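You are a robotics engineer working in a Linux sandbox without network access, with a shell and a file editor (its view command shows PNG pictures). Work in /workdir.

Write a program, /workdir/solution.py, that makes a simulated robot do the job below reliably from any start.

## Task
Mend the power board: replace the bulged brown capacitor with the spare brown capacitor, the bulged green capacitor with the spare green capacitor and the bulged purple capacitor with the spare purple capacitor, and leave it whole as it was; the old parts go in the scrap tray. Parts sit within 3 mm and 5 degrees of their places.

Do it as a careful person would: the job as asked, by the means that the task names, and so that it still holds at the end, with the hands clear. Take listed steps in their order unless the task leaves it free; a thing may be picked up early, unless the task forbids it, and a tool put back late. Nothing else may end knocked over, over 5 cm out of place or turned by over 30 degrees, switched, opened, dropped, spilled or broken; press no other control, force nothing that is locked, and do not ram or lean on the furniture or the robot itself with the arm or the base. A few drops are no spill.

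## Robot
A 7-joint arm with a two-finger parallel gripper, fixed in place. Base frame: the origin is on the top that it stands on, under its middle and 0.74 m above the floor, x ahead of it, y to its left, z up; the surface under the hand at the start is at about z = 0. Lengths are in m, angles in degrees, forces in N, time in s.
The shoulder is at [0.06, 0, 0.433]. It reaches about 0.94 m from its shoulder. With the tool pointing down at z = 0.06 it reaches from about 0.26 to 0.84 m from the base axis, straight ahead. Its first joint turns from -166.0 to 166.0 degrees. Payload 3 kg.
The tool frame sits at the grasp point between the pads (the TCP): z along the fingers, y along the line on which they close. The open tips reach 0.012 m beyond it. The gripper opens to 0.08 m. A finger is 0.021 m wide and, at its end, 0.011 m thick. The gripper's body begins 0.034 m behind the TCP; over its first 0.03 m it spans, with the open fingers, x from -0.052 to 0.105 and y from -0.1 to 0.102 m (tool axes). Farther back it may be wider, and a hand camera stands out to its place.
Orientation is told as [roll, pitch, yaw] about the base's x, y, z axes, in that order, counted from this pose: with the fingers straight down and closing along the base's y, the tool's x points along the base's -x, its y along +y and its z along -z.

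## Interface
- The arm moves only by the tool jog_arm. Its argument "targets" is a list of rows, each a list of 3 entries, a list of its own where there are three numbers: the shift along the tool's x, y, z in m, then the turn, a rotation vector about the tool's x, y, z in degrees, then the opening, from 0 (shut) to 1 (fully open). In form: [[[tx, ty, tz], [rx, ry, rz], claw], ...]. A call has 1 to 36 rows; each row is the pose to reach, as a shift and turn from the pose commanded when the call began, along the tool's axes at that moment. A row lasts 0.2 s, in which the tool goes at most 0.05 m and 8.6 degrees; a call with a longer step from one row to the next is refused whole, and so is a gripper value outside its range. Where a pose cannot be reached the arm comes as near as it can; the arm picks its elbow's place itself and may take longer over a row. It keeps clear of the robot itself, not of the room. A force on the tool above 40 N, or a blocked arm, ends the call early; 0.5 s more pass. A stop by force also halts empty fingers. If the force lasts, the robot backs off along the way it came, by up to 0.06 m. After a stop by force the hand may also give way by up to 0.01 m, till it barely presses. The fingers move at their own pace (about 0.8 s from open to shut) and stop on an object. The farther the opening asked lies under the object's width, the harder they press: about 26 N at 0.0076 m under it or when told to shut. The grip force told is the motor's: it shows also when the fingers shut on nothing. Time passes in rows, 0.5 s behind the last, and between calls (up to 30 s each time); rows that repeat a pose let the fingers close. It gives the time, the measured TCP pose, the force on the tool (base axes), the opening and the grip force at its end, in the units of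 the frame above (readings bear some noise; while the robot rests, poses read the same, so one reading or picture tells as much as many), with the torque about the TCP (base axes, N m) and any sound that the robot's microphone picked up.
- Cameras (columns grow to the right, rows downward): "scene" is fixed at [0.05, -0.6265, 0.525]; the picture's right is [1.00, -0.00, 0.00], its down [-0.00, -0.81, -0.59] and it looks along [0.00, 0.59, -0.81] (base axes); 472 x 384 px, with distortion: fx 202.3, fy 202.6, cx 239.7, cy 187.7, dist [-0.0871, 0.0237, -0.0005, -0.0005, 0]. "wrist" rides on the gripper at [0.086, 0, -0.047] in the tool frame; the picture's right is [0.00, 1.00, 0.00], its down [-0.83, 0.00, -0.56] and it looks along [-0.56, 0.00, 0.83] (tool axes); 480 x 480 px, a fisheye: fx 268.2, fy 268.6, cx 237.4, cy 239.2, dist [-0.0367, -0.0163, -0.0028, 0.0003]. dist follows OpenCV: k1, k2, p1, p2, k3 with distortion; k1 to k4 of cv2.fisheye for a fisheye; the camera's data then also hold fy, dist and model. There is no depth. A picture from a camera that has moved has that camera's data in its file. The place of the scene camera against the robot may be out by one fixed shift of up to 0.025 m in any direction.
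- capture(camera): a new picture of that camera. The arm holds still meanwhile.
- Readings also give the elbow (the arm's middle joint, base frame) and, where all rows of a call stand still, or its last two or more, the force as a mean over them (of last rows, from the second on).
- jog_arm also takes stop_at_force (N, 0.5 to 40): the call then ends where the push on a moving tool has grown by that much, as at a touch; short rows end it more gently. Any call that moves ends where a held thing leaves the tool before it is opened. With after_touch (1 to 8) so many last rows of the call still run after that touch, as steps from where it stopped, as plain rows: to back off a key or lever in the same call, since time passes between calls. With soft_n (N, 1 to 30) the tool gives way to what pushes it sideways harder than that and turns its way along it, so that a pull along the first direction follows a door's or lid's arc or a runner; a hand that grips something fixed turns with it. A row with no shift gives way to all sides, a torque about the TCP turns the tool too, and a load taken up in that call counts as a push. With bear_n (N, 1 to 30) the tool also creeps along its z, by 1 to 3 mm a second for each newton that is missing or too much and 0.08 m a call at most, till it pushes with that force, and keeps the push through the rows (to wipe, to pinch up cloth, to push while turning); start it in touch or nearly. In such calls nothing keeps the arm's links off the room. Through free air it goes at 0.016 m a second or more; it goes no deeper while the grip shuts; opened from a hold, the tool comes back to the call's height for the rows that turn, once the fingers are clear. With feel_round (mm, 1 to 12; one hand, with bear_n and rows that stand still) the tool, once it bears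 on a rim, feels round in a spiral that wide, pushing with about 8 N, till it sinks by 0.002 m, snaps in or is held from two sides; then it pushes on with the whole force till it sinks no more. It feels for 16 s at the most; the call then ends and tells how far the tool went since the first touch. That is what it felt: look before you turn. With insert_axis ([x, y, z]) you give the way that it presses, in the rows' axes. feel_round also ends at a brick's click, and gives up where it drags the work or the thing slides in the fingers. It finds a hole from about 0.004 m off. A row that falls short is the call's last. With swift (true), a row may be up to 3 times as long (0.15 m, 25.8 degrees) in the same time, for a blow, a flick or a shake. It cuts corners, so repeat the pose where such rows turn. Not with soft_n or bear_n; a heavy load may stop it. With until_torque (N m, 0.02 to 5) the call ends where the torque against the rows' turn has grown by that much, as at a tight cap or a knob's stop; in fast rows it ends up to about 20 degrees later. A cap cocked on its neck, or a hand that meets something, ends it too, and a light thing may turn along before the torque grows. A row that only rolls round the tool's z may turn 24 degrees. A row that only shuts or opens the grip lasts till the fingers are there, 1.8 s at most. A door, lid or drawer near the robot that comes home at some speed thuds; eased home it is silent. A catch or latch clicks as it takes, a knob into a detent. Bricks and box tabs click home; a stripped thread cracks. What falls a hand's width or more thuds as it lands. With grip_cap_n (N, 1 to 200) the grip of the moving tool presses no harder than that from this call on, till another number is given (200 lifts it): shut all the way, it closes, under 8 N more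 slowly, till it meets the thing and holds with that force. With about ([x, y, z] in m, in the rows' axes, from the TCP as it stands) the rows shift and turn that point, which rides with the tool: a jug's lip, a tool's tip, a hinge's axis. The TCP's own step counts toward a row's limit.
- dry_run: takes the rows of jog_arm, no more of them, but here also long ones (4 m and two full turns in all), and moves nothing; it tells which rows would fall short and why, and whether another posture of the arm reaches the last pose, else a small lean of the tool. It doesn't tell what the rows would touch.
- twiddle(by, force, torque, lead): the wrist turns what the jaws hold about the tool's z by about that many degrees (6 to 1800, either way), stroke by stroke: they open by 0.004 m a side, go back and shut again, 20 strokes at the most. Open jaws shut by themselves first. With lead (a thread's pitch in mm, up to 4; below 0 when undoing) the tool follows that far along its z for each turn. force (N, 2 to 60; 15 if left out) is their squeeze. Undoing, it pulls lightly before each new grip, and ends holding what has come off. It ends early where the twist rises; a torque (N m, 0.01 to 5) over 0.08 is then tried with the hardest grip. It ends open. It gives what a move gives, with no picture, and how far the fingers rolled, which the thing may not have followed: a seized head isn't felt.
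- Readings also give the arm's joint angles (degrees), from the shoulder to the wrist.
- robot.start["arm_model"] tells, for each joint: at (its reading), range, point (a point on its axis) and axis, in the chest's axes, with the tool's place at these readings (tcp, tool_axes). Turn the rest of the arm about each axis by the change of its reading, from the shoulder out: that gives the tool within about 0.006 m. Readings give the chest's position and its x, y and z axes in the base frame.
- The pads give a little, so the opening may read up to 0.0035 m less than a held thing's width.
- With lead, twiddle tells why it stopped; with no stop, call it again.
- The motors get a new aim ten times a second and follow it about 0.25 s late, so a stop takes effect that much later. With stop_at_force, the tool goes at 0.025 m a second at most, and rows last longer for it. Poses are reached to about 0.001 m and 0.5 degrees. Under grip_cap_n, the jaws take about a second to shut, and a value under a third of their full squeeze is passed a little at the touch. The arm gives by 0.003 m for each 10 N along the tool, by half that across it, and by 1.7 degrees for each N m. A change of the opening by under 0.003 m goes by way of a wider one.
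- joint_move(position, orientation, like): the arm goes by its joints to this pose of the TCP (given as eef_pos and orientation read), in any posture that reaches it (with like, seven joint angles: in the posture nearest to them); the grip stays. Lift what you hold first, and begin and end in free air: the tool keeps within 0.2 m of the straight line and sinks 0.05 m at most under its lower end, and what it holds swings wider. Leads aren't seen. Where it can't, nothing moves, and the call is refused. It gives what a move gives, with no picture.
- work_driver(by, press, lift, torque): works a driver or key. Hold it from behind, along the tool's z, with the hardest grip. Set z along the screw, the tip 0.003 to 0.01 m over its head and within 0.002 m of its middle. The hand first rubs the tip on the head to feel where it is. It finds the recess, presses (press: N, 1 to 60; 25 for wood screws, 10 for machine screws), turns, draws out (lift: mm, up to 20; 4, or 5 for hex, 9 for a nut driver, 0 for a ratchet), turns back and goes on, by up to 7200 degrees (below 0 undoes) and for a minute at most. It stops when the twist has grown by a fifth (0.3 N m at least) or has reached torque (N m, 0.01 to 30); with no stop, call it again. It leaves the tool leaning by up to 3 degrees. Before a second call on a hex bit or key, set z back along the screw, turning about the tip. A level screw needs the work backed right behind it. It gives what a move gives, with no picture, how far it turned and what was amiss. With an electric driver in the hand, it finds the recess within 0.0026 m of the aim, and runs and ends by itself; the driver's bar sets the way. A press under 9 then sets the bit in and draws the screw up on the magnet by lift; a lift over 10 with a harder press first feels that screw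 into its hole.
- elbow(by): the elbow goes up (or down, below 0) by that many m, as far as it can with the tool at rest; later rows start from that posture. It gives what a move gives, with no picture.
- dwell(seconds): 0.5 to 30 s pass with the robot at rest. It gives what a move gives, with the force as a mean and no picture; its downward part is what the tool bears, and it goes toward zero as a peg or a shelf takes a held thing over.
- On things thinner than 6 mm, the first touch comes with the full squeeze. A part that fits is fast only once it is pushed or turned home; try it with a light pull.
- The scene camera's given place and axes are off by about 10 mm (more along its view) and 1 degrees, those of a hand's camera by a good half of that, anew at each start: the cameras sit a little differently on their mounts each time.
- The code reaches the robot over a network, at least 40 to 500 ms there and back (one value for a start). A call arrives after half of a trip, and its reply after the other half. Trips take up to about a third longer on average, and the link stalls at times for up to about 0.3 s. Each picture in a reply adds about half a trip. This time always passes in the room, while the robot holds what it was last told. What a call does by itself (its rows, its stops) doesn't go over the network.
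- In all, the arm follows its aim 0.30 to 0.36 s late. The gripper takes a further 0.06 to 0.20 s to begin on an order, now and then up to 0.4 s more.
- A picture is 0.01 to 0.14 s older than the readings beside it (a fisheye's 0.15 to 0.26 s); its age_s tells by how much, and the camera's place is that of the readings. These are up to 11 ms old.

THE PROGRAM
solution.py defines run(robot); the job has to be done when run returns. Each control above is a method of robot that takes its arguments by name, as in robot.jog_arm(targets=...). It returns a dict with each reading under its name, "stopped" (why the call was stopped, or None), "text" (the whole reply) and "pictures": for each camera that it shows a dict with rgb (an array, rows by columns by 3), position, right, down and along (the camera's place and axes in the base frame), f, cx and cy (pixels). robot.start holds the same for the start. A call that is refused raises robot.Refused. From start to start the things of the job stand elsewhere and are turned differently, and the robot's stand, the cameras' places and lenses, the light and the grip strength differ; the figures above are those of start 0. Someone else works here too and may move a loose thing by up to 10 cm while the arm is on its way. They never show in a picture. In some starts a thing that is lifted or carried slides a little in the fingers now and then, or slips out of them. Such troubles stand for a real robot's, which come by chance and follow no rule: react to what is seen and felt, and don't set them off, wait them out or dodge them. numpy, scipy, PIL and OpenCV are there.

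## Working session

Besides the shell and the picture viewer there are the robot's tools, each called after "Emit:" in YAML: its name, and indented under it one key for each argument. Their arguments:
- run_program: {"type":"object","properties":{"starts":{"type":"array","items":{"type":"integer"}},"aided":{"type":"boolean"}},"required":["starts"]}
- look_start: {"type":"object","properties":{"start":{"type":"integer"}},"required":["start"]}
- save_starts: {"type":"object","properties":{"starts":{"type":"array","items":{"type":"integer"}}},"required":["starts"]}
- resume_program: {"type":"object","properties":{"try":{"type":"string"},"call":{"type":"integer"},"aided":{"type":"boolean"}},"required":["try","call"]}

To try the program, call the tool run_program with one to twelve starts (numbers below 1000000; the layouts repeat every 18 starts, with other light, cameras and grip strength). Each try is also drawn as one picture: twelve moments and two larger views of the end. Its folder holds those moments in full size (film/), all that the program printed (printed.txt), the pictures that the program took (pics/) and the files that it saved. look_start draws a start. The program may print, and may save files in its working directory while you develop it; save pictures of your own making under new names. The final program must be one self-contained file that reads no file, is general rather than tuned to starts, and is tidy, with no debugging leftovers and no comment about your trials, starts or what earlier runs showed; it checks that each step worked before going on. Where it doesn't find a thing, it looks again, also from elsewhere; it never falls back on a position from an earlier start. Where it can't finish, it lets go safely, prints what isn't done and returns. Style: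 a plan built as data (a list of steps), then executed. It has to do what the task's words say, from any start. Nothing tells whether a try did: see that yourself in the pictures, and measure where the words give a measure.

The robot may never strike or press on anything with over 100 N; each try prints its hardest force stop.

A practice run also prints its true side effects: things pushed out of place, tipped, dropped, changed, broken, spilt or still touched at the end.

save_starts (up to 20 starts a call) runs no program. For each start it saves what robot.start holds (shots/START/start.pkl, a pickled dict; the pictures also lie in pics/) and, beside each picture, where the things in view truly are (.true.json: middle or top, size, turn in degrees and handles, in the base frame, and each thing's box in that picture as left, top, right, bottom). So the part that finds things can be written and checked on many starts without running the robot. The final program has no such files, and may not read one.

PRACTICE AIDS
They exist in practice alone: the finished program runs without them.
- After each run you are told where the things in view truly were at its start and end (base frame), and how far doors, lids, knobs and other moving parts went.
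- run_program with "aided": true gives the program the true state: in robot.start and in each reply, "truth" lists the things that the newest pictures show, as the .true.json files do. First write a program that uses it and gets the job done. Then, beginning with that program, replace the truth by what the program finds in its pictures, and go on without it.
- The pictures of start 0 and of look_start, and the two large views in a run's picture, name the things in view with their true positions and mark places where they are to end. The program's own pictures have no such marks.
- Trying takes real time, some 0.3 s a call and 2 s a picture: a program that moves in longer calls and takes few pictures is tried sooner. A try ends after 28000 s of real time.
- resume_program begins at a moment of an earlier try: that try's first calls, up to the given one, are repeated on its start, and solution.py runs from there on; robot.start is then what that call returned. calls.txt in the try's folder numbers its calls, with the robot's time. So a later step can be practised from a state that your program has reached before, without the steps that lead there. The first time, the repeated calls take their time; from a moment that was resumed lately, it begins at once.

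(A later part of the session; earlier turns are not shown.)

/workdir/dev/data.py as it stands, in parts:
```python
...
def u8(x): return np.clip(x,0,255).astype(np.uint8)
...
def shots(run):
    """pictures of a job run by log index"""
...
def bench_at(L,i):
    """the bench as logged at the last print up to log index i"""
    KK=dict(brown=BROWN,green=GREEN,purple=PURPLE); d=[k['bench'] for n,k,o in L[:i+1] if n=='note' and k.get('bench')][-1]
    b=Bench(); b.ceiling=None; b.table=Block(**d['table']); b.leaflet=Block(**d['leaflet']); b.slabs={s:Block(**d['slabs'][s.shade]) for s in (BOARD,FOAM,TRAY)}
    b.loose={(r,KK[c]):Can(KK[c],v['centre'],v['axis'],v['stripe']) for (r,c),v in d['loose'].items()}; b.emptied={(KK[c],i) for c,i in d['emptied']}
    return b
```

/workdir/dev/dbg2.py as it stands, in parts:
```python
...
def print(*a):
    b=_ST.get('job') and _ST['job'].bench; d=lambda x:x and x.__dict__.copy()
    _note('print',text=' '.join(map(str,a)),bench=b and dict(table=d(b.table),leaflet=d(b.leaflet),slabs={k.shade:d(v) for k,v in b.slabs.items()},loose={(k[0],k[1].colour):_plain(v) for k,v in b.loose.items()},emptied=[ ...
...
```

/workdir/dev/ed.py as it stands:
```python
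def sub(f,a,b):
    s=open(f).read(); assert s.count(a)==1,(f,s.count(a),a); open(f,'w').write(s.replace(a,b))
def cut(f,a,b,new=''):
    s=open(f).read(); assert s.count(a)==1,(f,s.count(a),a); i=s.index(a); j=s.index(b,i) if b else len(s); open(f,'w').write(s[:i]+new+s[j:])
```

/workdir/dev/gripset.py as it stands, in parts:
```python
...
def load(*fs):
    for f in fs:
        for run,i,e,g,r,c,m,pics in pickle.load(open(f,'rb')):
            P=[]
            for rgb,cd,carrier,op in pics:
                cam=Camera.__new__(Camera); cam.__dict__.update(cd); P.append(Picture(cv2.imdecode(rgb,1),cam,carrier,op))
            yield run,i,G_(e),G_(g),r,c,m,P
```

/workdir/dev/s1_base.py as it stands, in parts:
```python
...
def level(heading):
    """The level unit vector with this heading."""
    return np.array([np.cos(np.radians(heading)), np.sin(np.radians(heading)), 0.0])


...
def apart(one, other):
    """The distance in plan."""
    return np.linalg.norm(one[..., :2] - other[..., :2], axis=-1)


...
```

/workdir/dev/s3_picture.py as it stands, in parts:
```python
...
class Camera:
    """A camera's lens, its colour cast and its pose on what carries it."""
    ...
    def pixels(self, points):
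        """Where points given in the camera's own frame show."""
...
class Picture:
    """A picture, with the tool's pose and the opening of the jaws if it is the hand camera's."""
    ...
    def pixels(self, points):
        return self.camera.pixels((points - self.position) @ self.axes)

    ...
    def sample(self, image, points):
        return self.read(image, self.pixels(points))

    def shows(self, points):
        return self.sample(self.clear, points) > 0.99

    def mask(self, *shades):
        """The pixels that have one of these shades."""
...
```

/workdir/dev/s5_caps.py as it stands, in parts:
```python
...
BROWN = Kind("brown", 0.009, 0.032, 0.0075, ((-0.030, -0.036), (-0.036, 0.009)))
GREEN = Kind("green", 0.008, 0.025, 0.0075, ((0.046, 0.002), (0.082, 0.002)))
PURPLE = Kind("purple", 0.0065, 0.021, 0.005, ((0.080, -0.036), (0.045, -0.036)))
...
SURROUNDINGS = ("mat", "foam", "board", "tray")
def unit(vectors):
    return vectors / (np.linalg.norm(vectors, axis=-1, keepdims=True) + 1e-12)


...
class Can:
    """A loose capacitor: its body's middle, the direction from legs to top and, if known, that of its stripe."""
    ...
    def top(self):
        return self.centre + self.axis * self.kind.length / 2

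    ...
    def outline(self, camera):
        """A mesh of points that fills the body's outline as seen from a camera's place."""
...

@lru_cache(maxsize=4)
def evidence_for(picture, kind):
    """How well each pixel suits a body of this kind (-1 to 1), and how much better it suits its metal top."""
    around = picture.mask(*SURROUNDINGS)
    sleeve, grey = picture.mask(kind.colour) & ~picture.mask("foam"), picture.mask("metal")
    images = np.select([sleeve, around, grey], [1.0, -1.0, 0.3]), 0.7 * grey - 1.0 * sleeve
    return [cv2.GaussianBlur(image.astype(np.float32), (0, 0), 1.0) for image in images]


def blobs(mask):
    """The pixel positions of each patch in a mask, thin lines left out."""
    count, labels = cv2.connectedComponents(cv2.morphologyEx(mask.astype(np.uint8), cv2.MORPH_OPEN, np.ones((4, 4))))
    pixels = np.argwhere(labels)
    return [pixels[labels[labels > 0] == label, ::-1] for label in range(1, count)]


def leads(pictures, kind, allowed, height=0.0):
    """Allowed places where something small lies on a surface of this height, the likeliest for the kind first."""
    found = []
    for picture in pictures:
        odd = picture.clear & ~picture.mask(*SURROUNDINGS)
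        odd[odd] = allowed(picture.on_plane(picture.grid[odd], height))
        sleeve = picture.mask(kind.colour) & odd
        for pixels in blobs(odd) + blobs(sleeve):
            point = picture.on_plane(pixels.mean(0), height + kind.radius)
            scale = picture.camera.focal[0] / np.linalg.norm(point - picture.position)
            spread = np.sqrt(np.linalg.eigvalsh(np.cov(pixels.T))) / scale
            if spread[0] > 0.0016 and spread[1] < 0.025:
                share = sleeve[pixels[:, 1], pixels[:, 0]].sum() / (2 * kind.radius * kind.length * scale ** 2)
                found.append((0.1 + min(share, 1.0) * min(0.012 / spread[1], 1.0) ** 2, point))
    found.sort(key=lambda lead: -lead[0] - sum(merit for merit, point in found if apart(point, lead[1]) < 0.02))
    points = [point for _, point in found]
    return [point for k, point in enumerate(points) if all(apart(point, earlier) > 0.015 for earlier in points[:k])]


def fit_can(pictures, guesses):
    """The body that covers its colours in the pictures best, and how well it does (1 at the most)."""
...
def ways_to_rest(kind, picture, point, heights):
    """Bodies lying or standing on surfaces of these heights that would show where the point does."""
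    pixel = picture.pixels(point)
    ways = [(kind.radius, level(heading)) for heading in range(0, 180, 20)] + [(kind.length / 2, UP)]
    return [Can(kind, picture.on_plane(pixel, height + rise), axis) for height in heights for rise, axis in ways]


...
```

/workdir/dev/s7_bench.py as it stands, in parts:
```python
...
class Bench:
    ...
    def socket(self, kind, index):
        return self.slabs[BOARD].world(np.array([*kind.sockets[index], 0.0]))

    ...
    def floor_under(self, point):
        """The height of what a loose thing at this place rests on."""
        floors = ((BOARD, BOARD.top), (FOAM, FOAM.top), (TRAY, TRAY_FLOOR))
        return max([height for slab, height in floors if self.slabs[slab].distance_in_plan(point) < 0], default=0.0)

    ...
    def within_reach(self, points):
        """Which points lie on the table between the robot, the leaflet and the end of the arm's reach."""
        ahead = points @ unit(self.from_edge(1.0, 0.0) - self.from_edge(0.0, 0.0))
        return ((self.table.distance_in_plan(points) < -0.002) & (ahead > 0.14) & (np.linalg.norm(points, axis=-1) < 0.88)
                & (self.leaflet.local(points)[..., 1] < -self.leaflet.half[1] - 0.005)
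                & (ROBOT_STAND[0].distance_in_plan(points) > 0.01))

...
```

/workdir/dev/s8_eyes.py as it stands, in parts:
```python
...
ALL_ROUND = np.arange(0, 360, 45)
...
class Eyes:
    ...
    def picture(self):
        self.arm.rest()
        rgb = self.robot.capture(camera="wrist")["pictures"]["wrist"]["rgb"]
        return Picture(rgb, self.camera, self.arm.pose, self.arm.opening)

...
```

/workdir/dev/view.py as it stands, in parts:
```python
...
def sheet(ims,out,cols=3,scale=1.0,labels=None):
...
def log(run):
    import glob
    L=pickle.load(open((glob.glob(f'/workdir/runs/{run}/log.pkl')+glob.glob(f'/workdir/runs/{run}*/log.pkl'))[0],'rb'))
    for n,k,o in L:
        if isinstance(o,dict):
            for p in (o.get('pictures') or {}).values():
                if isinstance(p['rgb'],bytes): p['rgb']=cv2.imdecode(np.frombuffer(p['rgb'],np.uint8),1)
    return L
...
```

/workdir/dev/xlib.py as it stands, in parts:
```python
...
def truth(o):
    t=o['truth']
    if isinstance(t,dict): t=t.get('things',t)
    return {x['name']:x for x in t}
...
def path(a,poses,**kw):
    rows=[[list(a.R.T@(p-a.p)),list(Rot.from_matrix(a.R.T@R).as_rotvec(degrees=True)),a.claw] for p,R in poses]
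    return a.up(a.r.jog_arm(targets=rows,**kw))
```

View /workdir/v/a.png

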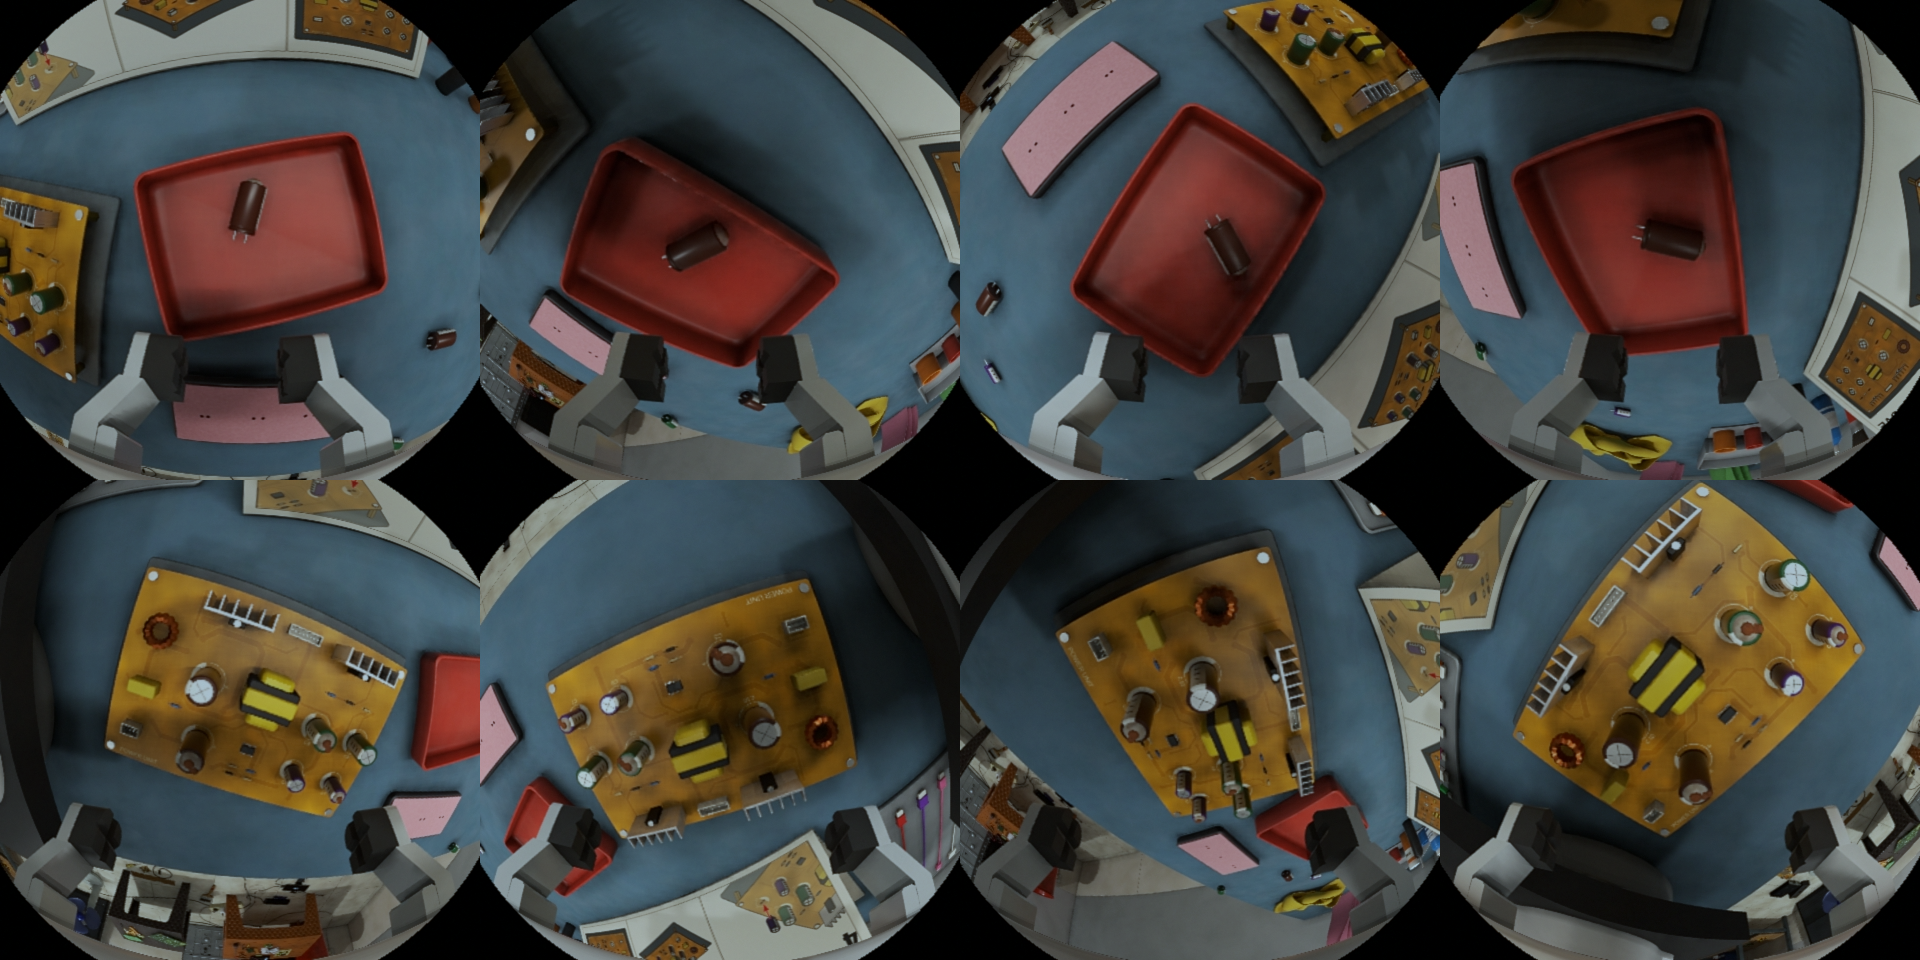

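```bash
cd /workdir/dev; cat > t.py <<'E'
from data import *
import glob
runs=[f'041_start{n}' for n in (18,19,20,21,22,23,24,25,26,27,28,30)]+[f'035_start{n}' for n in (2,8,10,11,13,14,15,16,17)]+[f'032_start{n}' for n in (0,4,6,9)]
for run in runs:
    S=shots(run); L=S.log
    q=[(k['value'][0]['kind'][0],round(float(k['value'][1]),2)) for i,(n,k,o) in enumerate(L) if n=='note' and k.get('name')=='fit_can' and any(m=='note' and kk['tag']=='enter' and kk['name']=='inspect' and kk['args'][0][0]=='bulged' for m,kk,oo in L[max(0,i-16):i])]
    out={}
    for i in S.ids:
        p=S[i]
        for nm,key in (('bulged brown capacitor','obr'),('spare brown capacitor','sbr')):
            t=p.truth.get(nm)
            if t and t['tilt']>80 and np.linalg.norm(p.position-t['centre'])<0.2:
                ax=level(t['yaw']+90); c=np.array(t['centre']); pts=c+ax*np.linspace(-0.008,0.008,7)[:,None,None]+np.cross(unit(c-p.position),ax)*np.linspace(-0.004,0.004,5)[:,None]
                if p.shows(pts).all(): out.setdefault(key,[]).append(np.append(np.median(p.sample(p.tint,pts).reshape(-1,2),0),np.median(p.sample(p.light,pts))))
    p=S[S.ids[0]]
    med=lambda sh: np.append(np.median(p.tint[p.mask(sh)],0),np.median(p.light[p.mask(sh)])).round(2)
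    print(run,p.camera.gain.round(2),'mat',med('mat'),'tray',med('tray'),'board',med('board'),'foam',med('foam'),'paper',med('paper'))
    print('    ',{k:np.median(v,0).round(2) for k,v in out.items()},q[:6])
E
python t.py
```

```text
041_start18 [0.89 1.   1.1 ] mat [ -0.31   0.15 100.11] tray [  0.82  -0.12 110.1 ] board [  0.32  -1.05 113.99] foam [  0.34   0.06 183.73] paper [ -0.04  -0.05 175.44]
     {'sbr': array([ 0.38, -0.16, 44.09], dtype=float32), 'obr': array([ 0.29, -0.08, 52.21], dtype=float32)} [('b', 0.71), ('g', 0.72), ('p', 0.82)]
041_start19 [0.96 1.   1.01] mat [ -0.32   0.15 104.63] tray [  0.77  -0.09 141.93] board [  0.32  -0.85 119.87] foam [  0.36   0.06 169.5 ] paper [ -0.04  -0.05 177.79]
     {'sbr': array([ 0.3 , -0.09, 52.24], dtype=float32), 'obr': array([ 0.26, -0.07, 57.68], dtype=float32)} [('b', 0.72), ('g', 0.71), ('p', 0.77)]
041_start20 [0.92 1.   1.06] mat [-0.32  0.15 96.43] tray [  0.8   -0.1  115.49] board [  0.34  -0.85 109.43] foam [  0.32   0.06 182.87] paper [ -0.04  -0.05 169.35]
     {'sbr': array([ 0.35, -0.13, 56.53], dtype=float32), 'obr': array([ 0.29, -0.1 , 51.36], dtype=float32)} [('b', 0.8), ('g', 0.76), ('p', 0.8)]
041_start21 [0.92 1.   1.05] mat [-0.31  0.15 94.26] tray [  0.82  -0.11 108.99] board [  0.35  -0.89 106.35] foam [  0.35   0.06 164.63] paper [ -0.04  -0.06 160.56]
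     {'sbr': array([ 0.4 , -0.13, 46.31], dtype=float32), 'obr': array([ 0.36, -0.12, 55.02], dtype=float32)} [('b', 0.54), ('g', 0.58), ('p', 0.72)]
041_start22 [0.92 1.   1.04] mat [-0.32  0.15 86.06] tray [  0.82  -0.1  100.13] board [  0.33  -0.87 101.73] foam [  0.36   0.06 160.27] paper [ -0.04  -0.07 160.05]
     {'sbr': array([ 0.33, -0.13, 46.57], dtype=float32), 'obr': array([ 0.43, -0.17, 48.42], dtype=float32)} [('b', 0.58), ('g', 0.67), ('p', 0.88)]
041_start23 [0.87 1.   1.06] mat [ -0.31   0.15 117.18] tray [  0.73  -0.09 170.37] board [  0.32  -0.77 145.74] foam [  0.3    0.06 194.24] paper [ -0.06  -0.04 190.  ]
     {'sbr': array([ 0.42, -0.15, 53.5 ], dtype=float32), 'obr': array([ 0.45, -0.16, 61.79], dtype=float32)} [('b', 0.75), ('g', 0.6), ('p', 0.61)]
041_start24 [0.92 1.   1.05] mat [ -0.31   0.15 104.13] tray [  0.74  -0.09 133.78] board [  0.31  -0.75 126.97] foam [  0.34   0.06 184.6 ] paper [ -0.03  -0.06 173.43]
     {'sbr': array([ -0.04,  -0.04, 134.67], dtype=float32), 'obr': array([ 0.44, -0.19, 65.82], dtype=float32)} [('b', 0.61), ('g', 0.67), ('p', 0.8)]
041_start25 [0.83 1.   1.11] mat [-0.31  0.15 88.03] tray [  0.76  -0.11 110.6 ] board [ 0.35 -0.89 97.66] foam [  0.3    0.06 142.55] paper [ -0.06  -0.04 142.75]
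     {'sbr': array([ 0.35, -0.12, 51.08], dtype=float32), 'obr': array([ 0.44, -0.15, 52.44], dtype=float32)} [('b', 0.2), ('b', 0.09), ('b', 0.09), ('b', 0.22), ('b', -0.58), ('b', -0.44)]
041_start26 [0.95 1.   1.  ] mat [-0.32  0.15 89.05] tray [  0.8   -0.09 115.94] board [  0.33  -0.8  110.41] foam [  0.36   0.06 156.13] paper [ -0.03  -0.06 162.72]
     {'sbr': array([ 0.39, -0.15, 44.42], dtype=float32), 'obr': array([ 0.4 , -0.16, 35.75], dtype=float32)} [('b', 0.72), ('g', 0.71), ('p', 0.76)]
041_start27 [0.93 1.   1.05] mat [ -0.32   0.15 119.43] tray [  0.75  -0.09 154.75] board [  0.33  -0.78 141.01] foam [  0.31   0.06 197.5 ] paper [ -0.04  -0.03 207.51]
     {'sbr': array([ 0.36, -0.11, 69.78], dtype=float32), 'obr': array([ 0.31, -0.11, 72.13], dtype=float32)} [('b', 0.66), ('g', 0.67), ('p', 0.81)]
041_start28 [0.92 1.   1.06] mat [ -0.32   0.15 101.97] tray [  0.89  -0.12 118.86] board [  0.35  -0.97 121.93] foam [  0.34   0.06 175.52] paper [ -0.04  -0.04 180.29]
     {'sbr': array([ 0.35, -0.12, 61.02], dtype=float32), 'obr': array([ 0.37, -0.13, 67.13], dtype=float32)} [('b', 0.62), ('g', 0.72), ('p', 0.8)]
041_start30 [0.95 1.   1.05] mat [-0.32  0.15 97.74] tray [  0.78  -0.1  122.75] board [  0.32  -0.87 114.03] foam [  0.32   0.06 191.96] paper [ -0.04  -0.05 168.57]
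     {'sbr': array([ 0.37, -0.13, 45.41], dtype=float32), 'obr': array([ 0.42, -0.15, 47.25], dtype=float32)} [('b', 0.53), ('g', 0.41), ('p', 0.85)]
035_start2 [0.94 1.   1.05] mat [ -0.32   0.15 106.77] tray [  0.7   -0.09 150.95] board [  0.34  -0.82 118.71] foam [  0.34   0.06 168.26] paper [ -0.03  -0.03 168.52]
     {'sbr': array([ 0.36, -0.11, 54.13], dtype=float32), 'obr': array([ 0.31, -0.07, 61.97], dtype=float32)} [('b', 0.63), ('g', 0.61), ('p', 0.72)]
035_start8 [0.91 1.   1.08] mat [ -0.32   0.15 110.34] tray [  0.8   -0.1  134.17] board [  0.33  -0.85 133.26] foam [  0.32   0.06 180.53] paper [ -0.05  -0.03 198.19]
     {'sbr': array([ 0.38, -0.14, 61.12], dtype=float32), 'obr': array([ 0.39, -0.14, 73.34], dtype=float32)} [('b', 0.58), ('g', 0.7), ('p', 0.73)]
035_start10 [0.9  1.   0.98] mat [ -0.31   0.15 102.18] tray [  0.83  -0.1  116.04] board [  0.33  -0.88 114.78] foam [  0.35   0.06 181.56] paper [ -0.03  -0.07 182.27]
     {'sbr': array([ 0.36, -0.12, 53.07], dtype=float32), 'obr': array([ 0.35, -0.11, 61.52], dtype=float32)} [('b', 0.6), ('g', 0.74), ('p', 0.74)]
035_start11 [0.91 1.   1.03] mat [-0.31  0.15 91.84] tray [  0.77  -0.09 120.5 ] board [  0.32  -0.78 108.64] foam [  0.36   0.06 157.04] paper [ -0.04  -0.05 168.72]
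     {'sbr': array([ 0.41, -0.15, 40.48], dtype=float32), 'obr': array([ 0.45, -0.16, 43.27], dtype=float32)} [('b', 0.66), ('g', 0.67), ('p', 0.77)]
035_start13 [0.94 1.   1.03] mat [-0.32  0.15 91.08] tray [  0.79  -0.1  124.79] board [  0.34  -0.94 104.82] foam [  0.36   0.06 151.52] paper [ -0.04  -0.05 159.39]
     {'sbr': array([ 0.4 , -0.15, 39.54], dtype=float32), 'obr': array([ 0.41, -0.14, 50.8 ], dtype=float32)} [('b', 0.5), ('g', 0.65), ('p', 0.77)]
035_start14 [0.89 1.   1.1 ] mat [ -0.31   0.15 101.26] tray [  0.73  -0.09 129.22] board [  0.34  -0.84 110.64] foam [  0.3    0.06 171.58] paper [ -0.03  -0.08 145.09]
     {'sbr': array([ 0.36, -0.14, 56.04], dtype=float32), 'obr': array([ 0.34, -0.1 , 54.05], dtype=float32)} [('b', 0.52), ('g', 0.69), ('p', 0.73)]
035_start15 [0.84 1.   1.12] mat [-0.31  0.15 74.53] tray [ 0.86 -0.12 88.01] board [ 0.34 -0.95 92.16] foam [  0.36   0.06 139.01] paper [ -0.04  -0.08 144.58]
     {'sbr': array([ 0.32, -0.11, 41.77], dtype=float32), 'obr': array([ 0.4 , -0.15, 46.81], dtype=float32)} [('b', 0.71), ('g', 0.71), ('p', 0.82)]
035_start16 [0.9  1.   1.07] mat [ -0.31   0.15 108.99] tray [  0.81  -0.1  136.34] board [  0.32  -0.8  135.25] foam [  0.33   0.06 187.12] paper [ -0.04  -0.04 190.81]
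     {'sbr': array([ 0.33, -0.13, 60.76], dtype=float32), 'obr': array([ 0.34, -0.11, 64.07], dtype=float32)} [('b', 0.55), ('g', 0.45), ('p', 0.8)]
035_start17 [0.94 1.   1.01] mat [ -0.32   0.15 131.44] tray [  0.76  -0.09 163.01] board [  0.34  -0.81 137.42] foam [  0.28   0.06 213.64] paper [ -0.04  -0.04 195.56]
     {'sbr': array([ 0.41, -0.12, 46.63], dtype=float32), 'obr': array([ 0.38, -0.11, 78.95], dtype=float32)} [('b', 0.58), ('g', 0.67), ('p', 0.73)]
032_start0 [0.9 1.  1.1] mat [ -0.32   0.15 120.4 ] tray [  0.77  -0.09 134.15] board [  0.32  -1.04 119.47] foam [  0.31   0.06 209.81] paper [ -0.03  -0.09 178.38]
     {'sbr': array([ 0.39, -0.17, 52.58], dtype=float32), 'obr': array([ 0.43, -0.17, 52.17], dtype=float32)} [('b', 0.58), ('g', 0.51), ('p', 0.81)]
032_start4 [0.92 1.   1.01] mat [ -0.32   0.15 117.07] tray [  0.76  -0.09 150.96] board [  0.33  -0.83 132.6 ] foam [  0.31   0.06 199.23] paper [ -0.05  -0.05 203.04]
     {'sbr': array([ 0.34, -0.14, 57.1 ], dtype=float32), 'obr': array([ 0.4 , -0.14, 59.99], dtype=float32)} [('b', 0.61), ('g', 0.72), ('p', 0.76)]
032_start6 [0.9  1.   1.04] mat [ -0.31   0.15 111.62] tray [  0.73  -0.09 164.89] board [  0.32  -0.75 143.13] foam [  0.32   0.06 189.86] paper [ -0.04  -0.05 177.77]
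     {'sbr': array([ -0.05,  -0.04, 154.81], dtype=float32), 'obr': array([ 0.4 , -0.14, 51.38], dtype=float32)} [('b', 0.6), ('g', 0.64), ('p', 0.81)]
032_start9 [0.94 1.   1.08] mat [ -0.32   0.15 102.  ] tray [  0.71  -0.09 151.98] board [  0.32  -0.76 124.13] foam [  0.35   0.06 177.63] paper [ -0.04  -0.04 173.92]
     {'sbr': array([ 0.38, -0.12, 51.02], dtype=float32), 'obr': array([ 0.43, -0.19, 41.19], dtype=float32)} [('b', 0.7), ('g', 0.56), ('p', 0.8)]
```

```bash
cd /workdir/dev; cat > t.py <<'E'
from data import *
S=shots('041_start25')
rows=[]
for i in [177,181,255,259]:
    p=S[i]; t=p.truth['bulged brown capacitor']; c=p.pixels(np.array(t['centre'])).astype(int); sl=np.s_[c[1]-60:c[1]+60,c[0]-60:c[0]+60]
    ev=evidence_for(p,BROWN)[0]
    print(t['centre'],t['yaw'],t['tilt'])
    rows+= [u8(p.rgb[sl]*1.5),u8(ev[sl]*127+128),u8(p.tint[...,0][sl]*200),u8(p.tint[...,1][sl]*400+200)]
sheet(rows,'../v/a.png',4,3)
E
python t.py
```

```text
[0.515, 0.063, 0.013] 165.0 90
[0.515, 0.063, 0.013] 165.0 90
[0.515, 0.063, 0.013] 165.0 90
[0.515, 0.063, 0.013] 165.0 90
```

View /workdir/v/a.png

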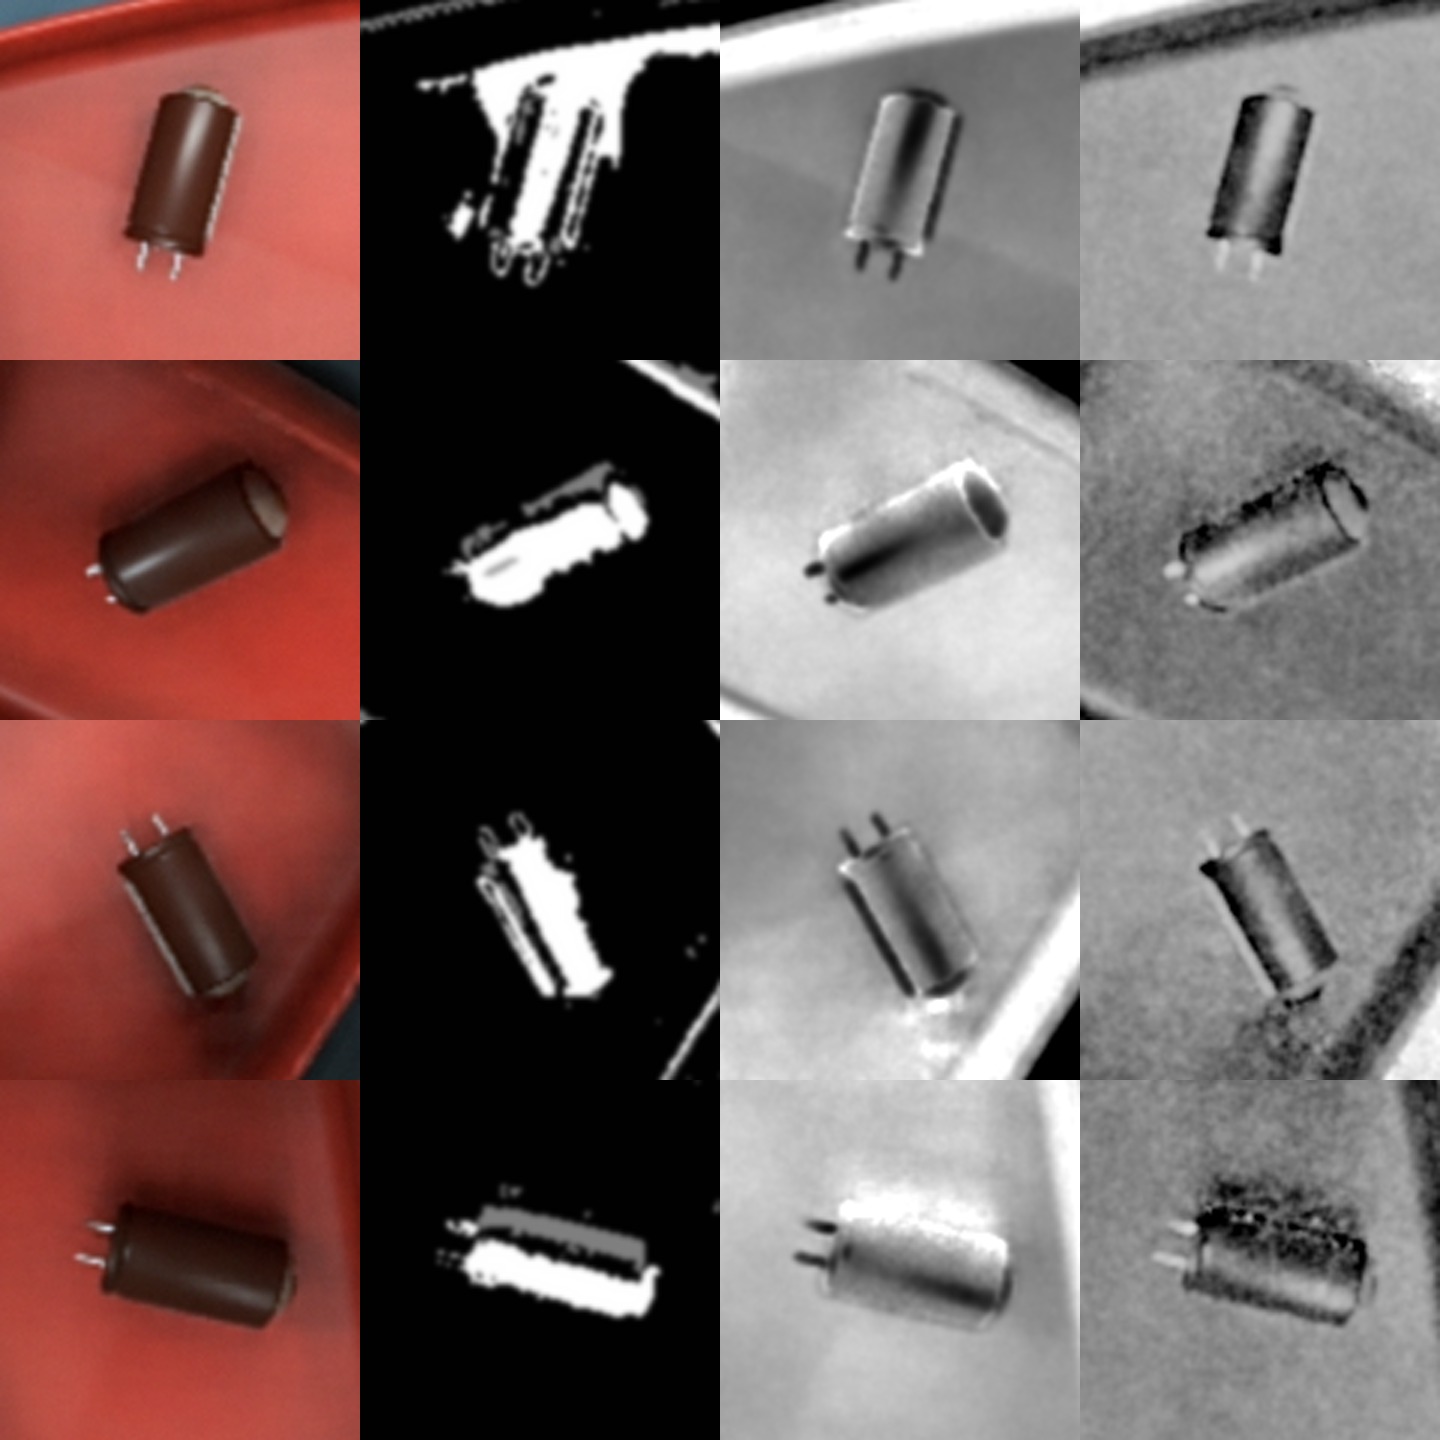

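```bash
cd /workdir/dev; cat > insp.py <<'E'
"""collect all inspections of logged runs -> ../v/insp.pkl"""
from data import *
import sys
KK=dict(brown=BROWN,green=GREEN,purple=PURPLE)
def collect(runs):
    out=[]
    for run in runs:
        S=shots(run); L=S.log
        for i,(n,k,o) in enumerate(L):
            if n=='note' and k['tag']=='enter' and k['name']=='inspect':
                ids=[]
                for j in range(i+1,len(L)):
                    if L[j][0]=='note': break
                    if j in S.ids: ids.append(j)
                if not ids: continue
                d=[kk['bench'] for m,kk,oo in L[:i+1] if m=='note' and kk.get('bench')][-1]
                out.append(dict(run=run,i=i,name=tuple(k['args'][0]),point=k['args'][1],bench=d,start=L[0][2]['pictures']['wrist'],
                    pics=[(L[j][2]['pictures']['wrist']['rgb'],L[j][1],{t['name']:t for t in L[j][2].get('truth') or []}) for j in ids]))
    return out
def pictures_of(e):
    P=[]
    for rgb,k,t in e['pics']:
        cam=Camera(e['start']); cam.offset,cam.axes,cam.gain=k['offset'],k['axes'],k['gain']; p=Picture(rgb,cam,k['pose'],k['opening']); p.truth=t; P.append(p)
    return P
def bench_from(e): return bench_at([('note',dict(bench=e['bench']),None)],0)
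if __name__=='__main__':
    runs=sorted(os.path.basename(os.path.dirname(f)) for a in sys.argv[1:] for f in glob.glob(f'../runs/{a}_start*/log.pkl'))
    E=collect(runs); print(len(E)); pickle.dump(E,open('../v/insp.pkl','wb'))
E
python insp.py 032 035 036 040 041
cat > t.py <<'E'
from insp import *
E=pickle.load(open('../v/insp.pkl','rb'))
A=[];B=[]
for e in E:
    if e['name']!=('bulged','brown'): continue
    for p in pictures_of(e):
        t=p.truth.get('bulged brown capacitor')
        if not t or t['tilt']<80 or np.linalg.norm(p.position-t['centre'])>0.22: continue
        can,q=fit_can([p],[Can(BROWN,np.array(t['centre']),level(t['yaw']+90))]); can=Can(BROWN,np.array(t['centre']),level(t['yaw']+90))
        m=np.zeros((480,480),np.uint8); cv2.fillConvexPoly(m,cv2.convexHull(p.pixels(can.outline(p.position)).reshape(-1,2).astype(np.int32)),1)
        red=p.smooth[...,0]; bg=cv2.morphologyEx(red,cv2.MORPH_CLOSE,np.ones((51,51)))
        F=np.dstack([p.tint[...,0],red/(bg+1)])
        inn=cv2.erode(m,np.ones((7,7)))>0; tr=ndimage.binary_fill_holes(p.mask('tray'))&p.clear&(cv2.dilate(m,np.ones((11,11)))==0)
        A.append(F[inn]);B.append(F[tr][::10])
A=np.vstack(A);B=np.vstack(B)
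xe=np.arange(0,1.6,0.1); ye=np.arange(0,1.11,0.1)
np.set_printoptions(linewidth=200,precision=0,suppress=True)
print('cols tint',xe.round(1).tolist())
for X in (A,B): print(np.histogram2d(X[:,1],X[:,0],[ye,xe])[0]/len(X)*1000)
E
python t.py
```

```text
Traceback (most recent call last):
  File "/workdir/dev/insp.py", line 28, in <module>
    E=collect(runs); print(len(E)); pickle.dump(E,open('../v/insp.pkl','wb'))
  File "/workdir/dev/insp.py", line 16, in collect
    d=[kk['bench'] for m,kk,oo in L[:i+1] if m=='note' and kk.get('bench')][-1]
      ~~~~~~~~~~~~~~~~~~~~~~~~~~~~~~~~~~~~~~~~~~~~~~~~~~~~~~~~~~~~~~~~~~~~~^^^^
IndexError: list index out of range
Traceback (most recent call last):
  File "/workdir/dev/t.py", line 2, in <module>
    E=pickle.load(open('../v/insp.pkl','rb'))
                  ~~~~^^^^^^^^^^^^^^^^^^^^^^
FileNotFoundError: [Errno 2] No such file or directory: '../v/insp.pkl'
```

```bash
cd /workdir/dev; python insp.py 035 036 040 041 && python t.py
```

```text
Traceback (most recent call last):
  File "/workdir/dev/insp.py", line 28, in <module>
    E=collect(runs); print(len(E)); pickle.dump(E,open('../v/insp.pkl','wb'))
  File "/workdir/dev/insp.py", line 16, in collect
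    d=[kk['bench'] for m,kk,oo in L[:i+1] if m=='note' and kk.get('bench')][-1]
      ~~~~~~~~~~~~~~~~~~~~~~~~~~~~~~~~~~~~~~~~~~~~~~~~~~~~~~~~~~~~~~~~~~~~~^^^^
IndexError: list index out of range
```

```bash
cd /workdir/dev; python - <<'E'
from ed import *
sub('insp.py',"""d=[kk['bench'] for m,kk,oo in L[:i+1] if m=='note' and kk.get('bench')][-1]
""","""d=[kk['bench'] for m,kk,oo in L[:i+1] if m=='note' and kk.get('bench')]
                d=d[-1] if d else None
""")
sub('insp.py',"E=collect(runs);","""E=collect(runs); lay=lambda e:int(e['run'].split('start')[1])%18
    B={lay(e):dict(e['bench'],loose={},emptied=[]) for e in E if e['bench']}
    for e in E: e['bench']=e['bench'] or B.get(lay(e))
    E=[e for e in E if e['bench']];""")
E
python insp.py 032 035 036 040 041 && python t.py
```

```text
180
cols tint [0.0, 0.1, 0.2, 0.3, 0.4, 0.5, 0.6, 0.7, 0.8, 0.9, 1.0, 1.1, 1.2, 1.3, 1.4, 1.5]
[[  0.   0.   0.   0.   0.   0.   0.   0.   0.   0.   0.   0.   0.   0.   0.]
 [  0.   0.   0.   0.   0.   0.   0.   0.   0.   0.   0.   0.   0.   0.   0.]
 [  0.   0.   0.   0.   0.   1.   3.   2.   2.   3.   3.   4.   2.   1.   0.]
 [  0.   0.   0.  11.  50.  89.  59.  28.  14.   8.   5.   3.   1.   0.   0.]
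 [  0.   0.  14.  86. 149.  85.  33.  14.   5.   2.   1.   0.   0.   0.   0.]
 [  0.   7.  60.  51.  41.  14.   4.   1.   1.   0.   0.   0.   0.   0.   0.]
 [  0.  27.  26.  12.   7.   2.   0.   0.   0.   0.   0.   0.   0.   0.   0.]
 [  3.  20.   7.   2.   0.   0.   0.   0.   0.   0.   0.   0.   0.   0.   0.]
 [  7.   8.   3.   0.   0.   0.   0.   0.   0.   0.   0.   0.   0.   0.   0.]
 [  7.   3.   0.   0.   0.   0.   0.   0.   0.   0.   0.   0.   0.   0.   0.]
 [  0.   0.   0.   0.   0.   0.   0.   0.   0.   0.   0.   0.   0.   0.   0.]]
[[  0.   0.   0.   0.   0.   0.   0.   0.   0.   0.   0.   0.   0.   0.   0.]
 [  0.   0.   0.   0.   0.   0.   0.   0.   0.   0.   0.   0.   0.   0.   0.]
 [  0.   0.   0.   0.   0.   0.   0.   0.   0.   0.   0.   0.   1.   1.   2.]
 [  0.   0.   0.   0.   0.   0.   0.   0.   1.   1.   1.   3.   6.   8.   7.]
 [  0.   0.   0.   0.   0.   1.   1.   2.   2.   3.   6.   9.  16.  13.   6.]
 [  0.   0.   0.   0.   0.   2.   4.   5.   6.   9.  10.  13.  21.  11.   3.]
 [  0.   0.   0.   0.   0.   4.  10.  10.   8.  12.  14.  23.  18.   6.   1.]
 [  0.   0.   0.   0.   1.   7.  18.  18.  15.  15.  17.  22.   8.   2.   0.]
 [  0.   0.   0.   0.   0.   8.  23.  31.  26.  21.  19.  14.   2.   0.   0.]
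 [  0.   0.   0.   0.   0.   9.  49. 111. 123.  88.  49.  10.   0.   0.   0.]
 [  0.   0.   0.   0.   0.   0.   0.   0.   0.   0.   0.   0.   0.   0.   0.]]
```

```bash
cd /workdir/dev; grep -n "SURROUNDINGS\|evidence_for\|WELL_SEEN" s?_*.py; cp s5_caps.py ../v/s5_old.py; cat > evins.py <<'E'
"""replay inspections offline: quality of true and false fits"""
from insp import *
from multiprocessing import Pool
E=pickle.load(open('../v/insp.pkl','rb'))
def one(e):
    P=pictures_of(e); bench=bench_from(e); role,c=e['name']; kind=KK[c]; point=e['point']; floor=bench.floor_under(point)
    T=[np.array(t['centre']) for p in P for n,t in p.truth.items() if c in n and 'capacitor' in n and t['centre'][2]<0.036]
    T=[t for t in T if apart(t,point)<0.1]
    near=leads(P[:1],kind,lambda q:bench.within_reach(q)&(apart(q,point)<0.13),floor)
    near=[l for l in near if all(apart(l,bench.socket(kind,i))>1.6*kind.radius for i in (0,1))][:4]
    out=[]
    for lead in near:
        showing=[p for p in P if p.shows(lead)] or P[:1]
        heights={bench.floor_under(lead+level(h)*0.015) for h in ALL_ROUND}
        can,q=fit_can(showing,ways_to_rest(kind,P[0],lead,heights))
        d=min([apart(can.centre,t) for t in T],default=1)
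        if all(apart(can.centre,bench.socket(kind,i))>1.6*kind.radius for i in (0,1)): out.append((round(float(q),2),round(float(d)*1000,1),len(showing),(can.centre*1000).round()))
    return e['run'],e['i'],role,c,bool(T),out
if __name__=='__main__':
    R=Pool(8).map(one,E); pickle.dump(R,open('../v/evins.pkl','wb'))
    for role in ('bulged','spare'):
        for c in KK:
            rs=[r for r in R if r[2:4]==(role,c)]
            good=[max([o[0] for o in r[5] if o[1]<7],default=0) for r in rs if r[4]]
            err=[min([o[1] for o in r[5] if o[1]<7],default=np.nan) for r in rs if r[4]]
            print(role,c,len(good),'true',np.sort(good)[:8],'median',np.median(good),'err',np.nanmean(err).round(1),'not first',sum(r[4] and (not r[5] or r[5][0][1]>7) for r in rs),'false',np.sort([o[0] for r in rs for o in r[5] if o[1]>=7])[::-1][:8])
    for r in R:
        if r[4] and max([o[0] for o in r[5] if o[1]<7],default=0)<0.45 or any(o[1]>=7 and o[0]>0.28 for o in r[5]): print(r)
E
nproc; time python evins.py
```

```text
s5_caps.py:21:SURROUNDINGS = ("mat", "foam", "board", "tray")
s5_caps.py:86:def evidence_for(picture, kind):
s5_caps.py:88:    around = picture.mask(*SURROUNDINGS)
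s5_caps.py:105:        odd = picture.clear & ~picture.mask(*SURROUNDINGS)
s5_caps.py:122:    evidence = [evidence_for(picture, guesses[0].kind) for picture in pictures]
s8_eyes.py:4:WELL_SEEN = 0.3
s8_eyes.py:136:            if quality > WELL_SEEN and self.could_be(name, can, in_tray):
s8_eyes.py:185:        if quality < WELL_SEEN or apart(seen.centre, can.centre) > 0.008 or seen.axis @ can.axis < 0.94:
2
bulged brown 25 true [0.2  0.22 0.5  0.53 0.54 0.55 0.58 0.58] median 0.61 err 3.7 not first 0 false [0.78 0.72 0.72 0.49 0.33 0.32 0.31 0.25]
bulged green 22 true [0.41 0.45 0.48 0.56 0.58 0.6  0.61 0.64] median 0.67 err 1.4 not first 0 false [0. 0. 0. 0. 0. 0. 0. 0.]
bulged purple 26 true [0.61 0.72 0.72 0.73 0.73 0.73 0.74 0.76] median 0.8 err 1.7 not first 0 false [0.81 0.8  0.   0.   0.   0.   0.   0.  ]
spare brown 29 true [0.53 0.59 0.71 0.72 0.74 0.75 0.76 0.78] median 0.82 err 2.5 not first 0 false [0.54 0.49 0.33 0.32 0.32 0.26 0.19 0.13]
spare green 32 true [0.   0.31 0.44 0.46 0.51 0.64 0.64 0.65] median 0.765 err 2.5 not first 1 false [0. 0. 0. 0. 0. 0. 0. 0.]
spare purple 41 true [0.4  0.57 0.67 0.71 0.73 0.73 0.76 0.77] median 0.82 err 2.8 not first 1 false [0.77 0.75 0.51 0.   0.   0.   0.   0.  ]
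('032_start12', 74, 'spare', 'green', True, [(0.31, 1.7, 2, array([ 381., -326.,   25.])), (0.0, 89.3, 2, array([ 370., -239.,   13.])), (0.0, 570.4, 2, array([ 888., -591.,    8.])), (-0.2, 55.7, 2, array([ 432., -352.,    1.]))])
('032_start4', 55, 'spare', 'brown', True, [(0.72, 2.6, 2, array([467.,  87.,   9.])), (0.33, 97.3, 2, array([403.,  11.,  17.])), (0.12, 81.6, 2, array([394.,  45.,  30.]))])
('032_start4', 127, 'bulged', 'brown', True, [(0.61, 4.5, 2, array([568.,  39.,  11.])), (0.72, 112.1, 2, array([466.,  87.,   7.]))])
('032_start9', 69, 'spare', 'brown', True, [(0.87, 2.4, 2, array([508.,   6.,  10.])), (0.49, 115.2, 2, array([400.,  49.,  13.])), (0.08, 81.5, 2, array([577.,  44.,  18.])), (0.13, 126.0, 2, array([543., 124.,  10.]))])
('032_start9', 83, 'spare', 'green', True, [(0.0, 79.9, 2, array([505.,   3.,   9.])), (-0.07, 90.9, 2, array([541., 124.,  10.]))])
('035_start12', 440, 'spare', 'purple', True, [(0.4, 3.5, 2, array([ 451., -310.,    8.])), (0.77, 71.1, 2, array([ 496., -252.,   11.])), (-0.23, 53.4, 2, array([ 505., -295.,   15.])), (0.0, 27.9, 2, array([ 466., -285.,   14.]))])
('040_start13', 154, 'spare', 'purple', True, [(0.82, 2.6, 2, array([458., 368.,   6.])), (0.75, 82.2, 2, array([401., 426.,  10.])), (0.0, 125.6, 2, array([570., 310.,   7.])), (0.0, 122.4, 1, array([573., 405.,   7.]))])
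('040_start16', 155, 'spare', 'purple', True, [(0.51, 153.7, 2, array([545., 178.,  10.])), (0.67, 2.5, 2, array([681., 101.,   7.]))])
('041_start18', 654, 'bulged', 'purple', True, [(0.82, 1.0, 2, array([ 167., -582.,   11.])), (0.81, 128.5, 2, array([  58., -650.,    8.])), (-0.79, 48.9, 2, array([ 120., -599.,    3.])), (-0.08, 42.9, 2, array([ 190., -545.,   14.]))])
('041_start20', 64, 'spare', 'green', True, [(0.44, 0.6, 2, array([ 483., -149.,   25.])), (0.0, 113.8, 2, array([ 381., -100.,   11.]))])
('041_start21', 116, 'bulged', 'brown', True, [(0.54, 2.8, 2, array([ 436., -316.,   11.])), (0.0, 159.4, 2, array([ 364., -459.,    9.])), (0.49, 131.3, 2, array([ 322., -245.,   14.])), (0.0, 114.1, 2, array([ 382., -417.,   16.]))])
('041_start22', 54, 'spare', 'brown', True, [(0.78, 2.6, 2, array([467.,  87.,   9.])), (0.32, 111.3, 2, array([405.,  -7.,  14.])), (0.32, 111.3, 2, array([405.,  -7.,  14.])), (0.26, 104.4, 2, array([411.,  -3.,  26.]))])
('041_start22', 128, 'bulged', 'brown', True, [(0.58, 4.9, 2, array([570.,  39.,   9.])), (0.72, 113.2, 2, array([466.,  86.,   8.])), (0.0, 96.6, 1, array([625., -36.,  29.]))])
('041_start25', 173, 'bulged', 'brown', True, [(0.2, 4.6, 2, array([520.,  64.,   9.])), (0.09, 124.4, 2, array([486., -58.,   6.])), (0.09, 125.1, 2, array([485., -58.,   6.])), (0.22, 110.6, 2, array([404.,  66.,  12.]))])
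('041_start25', 218, 'bulged', 'brown', False, [(0.78, 1000.0, 2, array([701., -47.,   9.])), (-0.41, 1000.0, 2, array([557.,   6.,  -3.]))])
('041_start25', 247, 'bulged', 'brown', True, [(0.22, 3.9, 2, array([517.,  66.,   7.])), (0.32, 104.5, 2, array([412.,  43.,  15.])), (-0.58, 87.6, 2, array([470., -12.,   8.]))])
('041_start25', 282, 'bulged', 'brown', False, [(-0.14, 1000.0, 2, array([369., -16.,  30.])), (0.33, 1000.0, 1, array([341.,  70.,   9.])), (0.01, 1000.0, 2, array([468.,  94.,  21.])), (-0.33, 1000.0, 2, array([314.,  38.,  41.]))])
('041_start27', 54, 'spare', 'brown', True, [(0.87, 1.8, 2, array([507.,   5.,  10.])), (0.54, 115.3, 2, array([400.,  50.,  14.])), (0.07, 81.2, 2, array([577.,  43.,  18.])), (-0.37, 51.5, 2, array([459., -17.,   4.]))])
('041_start27', 122, 'bulged', 'brown', True, [(0.66, 1.9, 2, array([544., 171.,  14.])), (0.31, 135.4, 2, array([410., 142.,  13.]))])
('041_start30', 284, 'bulged', 'green', True, [(0.41, 1.6, 2, array([ 574., -277.,   12.])), (-0.2, 79.5, 2, array([ 496., -255.,    9.])), (0.0, 93.4, 1, array([ 511., -348.,    8.]))])
('041_start30', 406, 'bulged', 'purple', True, [(0.85, 2.0, 2, array([ 529., -310.,   10.])), (0.8, 109.4, 2, array([ 430., -351.,    7.])), (-0.06, 66.7, 2, array([ 494., -254.,   12.])), (0.0, 51.7, 2, array([ 573., -279.,   14.]))])
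real	0m58.551s
user	1m53.175s
sys	0m1.354s
```

```bash
cd /workdir/dev; python - <<'E'
from ed import *
sub('s5_caps.py','''SURROUNDINGS = ("mat", "foam", "board", "tray")
''','')
cut('s5_caps.py','@lru_cache(maxsize=4)\ndef evidence_for','def blobs','''def closed(image):
    """The image with all dips narrower than a capacitor filled in."""
    return cv2.morphologyEx(image.astype(np.float32), cv2.MORPH_CLOSE, np.ones((51, 51)))


def ground_and_sleeve(picture, kind):
    """The pixels of what capacitors lie on, and those that may be a sleeve of this kind.

    A sleeve mirrors the red tray, but is far less red than the tray beside it."""
    redness, reddish = picture.smooth[..., 0] - picture.smooth[..., 1], picture.mask("tray")
    in_tray = closed(cv2.erode(reddish.astype(np.uint8), np.ones((7, 7)))) > 0
    tray = np.where(in_tray, (redness > 0.42 * closed(redness)) | (picture.tint[..., 0] > 1.0), reddish)
    sleeve = picture.mask(kind.colour) | (reddish & (kind is BROWN))
    return picture.mask("mat", "foam", "board") | tray, sleeve & ~tray & ~picture.mask("foam")


@lru_cache(maxsize=4)
def evidence_for(picture, kind):
    """How well each pixel suits a body of this kind (-1 to 1), and how much better it suits its metal top."""
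    (ground, sleeve), grey = ground_and_sleeve(picture, kind), picture.mask("metal")
    images = np.select([sleeve, ground, grey], [1.0, -1.0, 0.3]), 0.7 * grey - 1.0 * sleeve
    return [cv2.GaussianBlur(image.astype(np.float32), (0, 0), 1.0) for image in images]


''')
sub('s5_caps.py','''        odd = picture.clear & ~picture.mask(*SURROUNDINGS)
''','''        ground, sleeve = ground_and_sleeve(picture, kind)
        odd = picture.clear & ~ground
''')
sub('s5_caps.py',"        sleeve = picture.mask(kind.colour) & odd\n","        sleeve &= odd\n")
E
cat ed.py; cat > t.py <<'E'
from insp import *
E=pickle.load(open('../v/insp.pkl','rb'))
rows=[]
for key in [('041_start25',173),('041_start25',247),('032_start12',74),('032_start9',83),('041_start20',64),('041_start30',284),('041_start27',54),('035_start12',440)]:
    e=[e for e in E if (e['run'],e['i'])==key][0]; kind=KK[e['name'][1]]
    for p in pictures_of(e):
        t=p.truth.get(' '.join(e['name'])+' capacitor'); c=np.clip(p.pixels(np.array(t['centre']) if key[0]!='041_start27' else np.array([.4,.05,.014])).astype(int),60,420); sl=np.s_[c[1]-60:c[1]+60,c[0]-60:c[0]+60]
        rows+=[u8(p.rgb[sl]*1.5),u8(evidence_for(p,kind)[0][sl]*127+128)]
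sheet(rows,'../v/a.png',8,2)
E
python t.py
```

```text
def sub(f,a,b):
    s=open(f).read(); assert s.count(a)==1,(f,s.count(a),a); open(f,'w').write(s.replace(a,b))
def cut(f,a,b,new=''):
    s=open(f).read(); assert s.count(a)==1,(f,s.count(a),a); i=s.index(a); j=s.index(b,i) if b else len(s); open(f,'w').write(s[:i]+new+s[j:])
```

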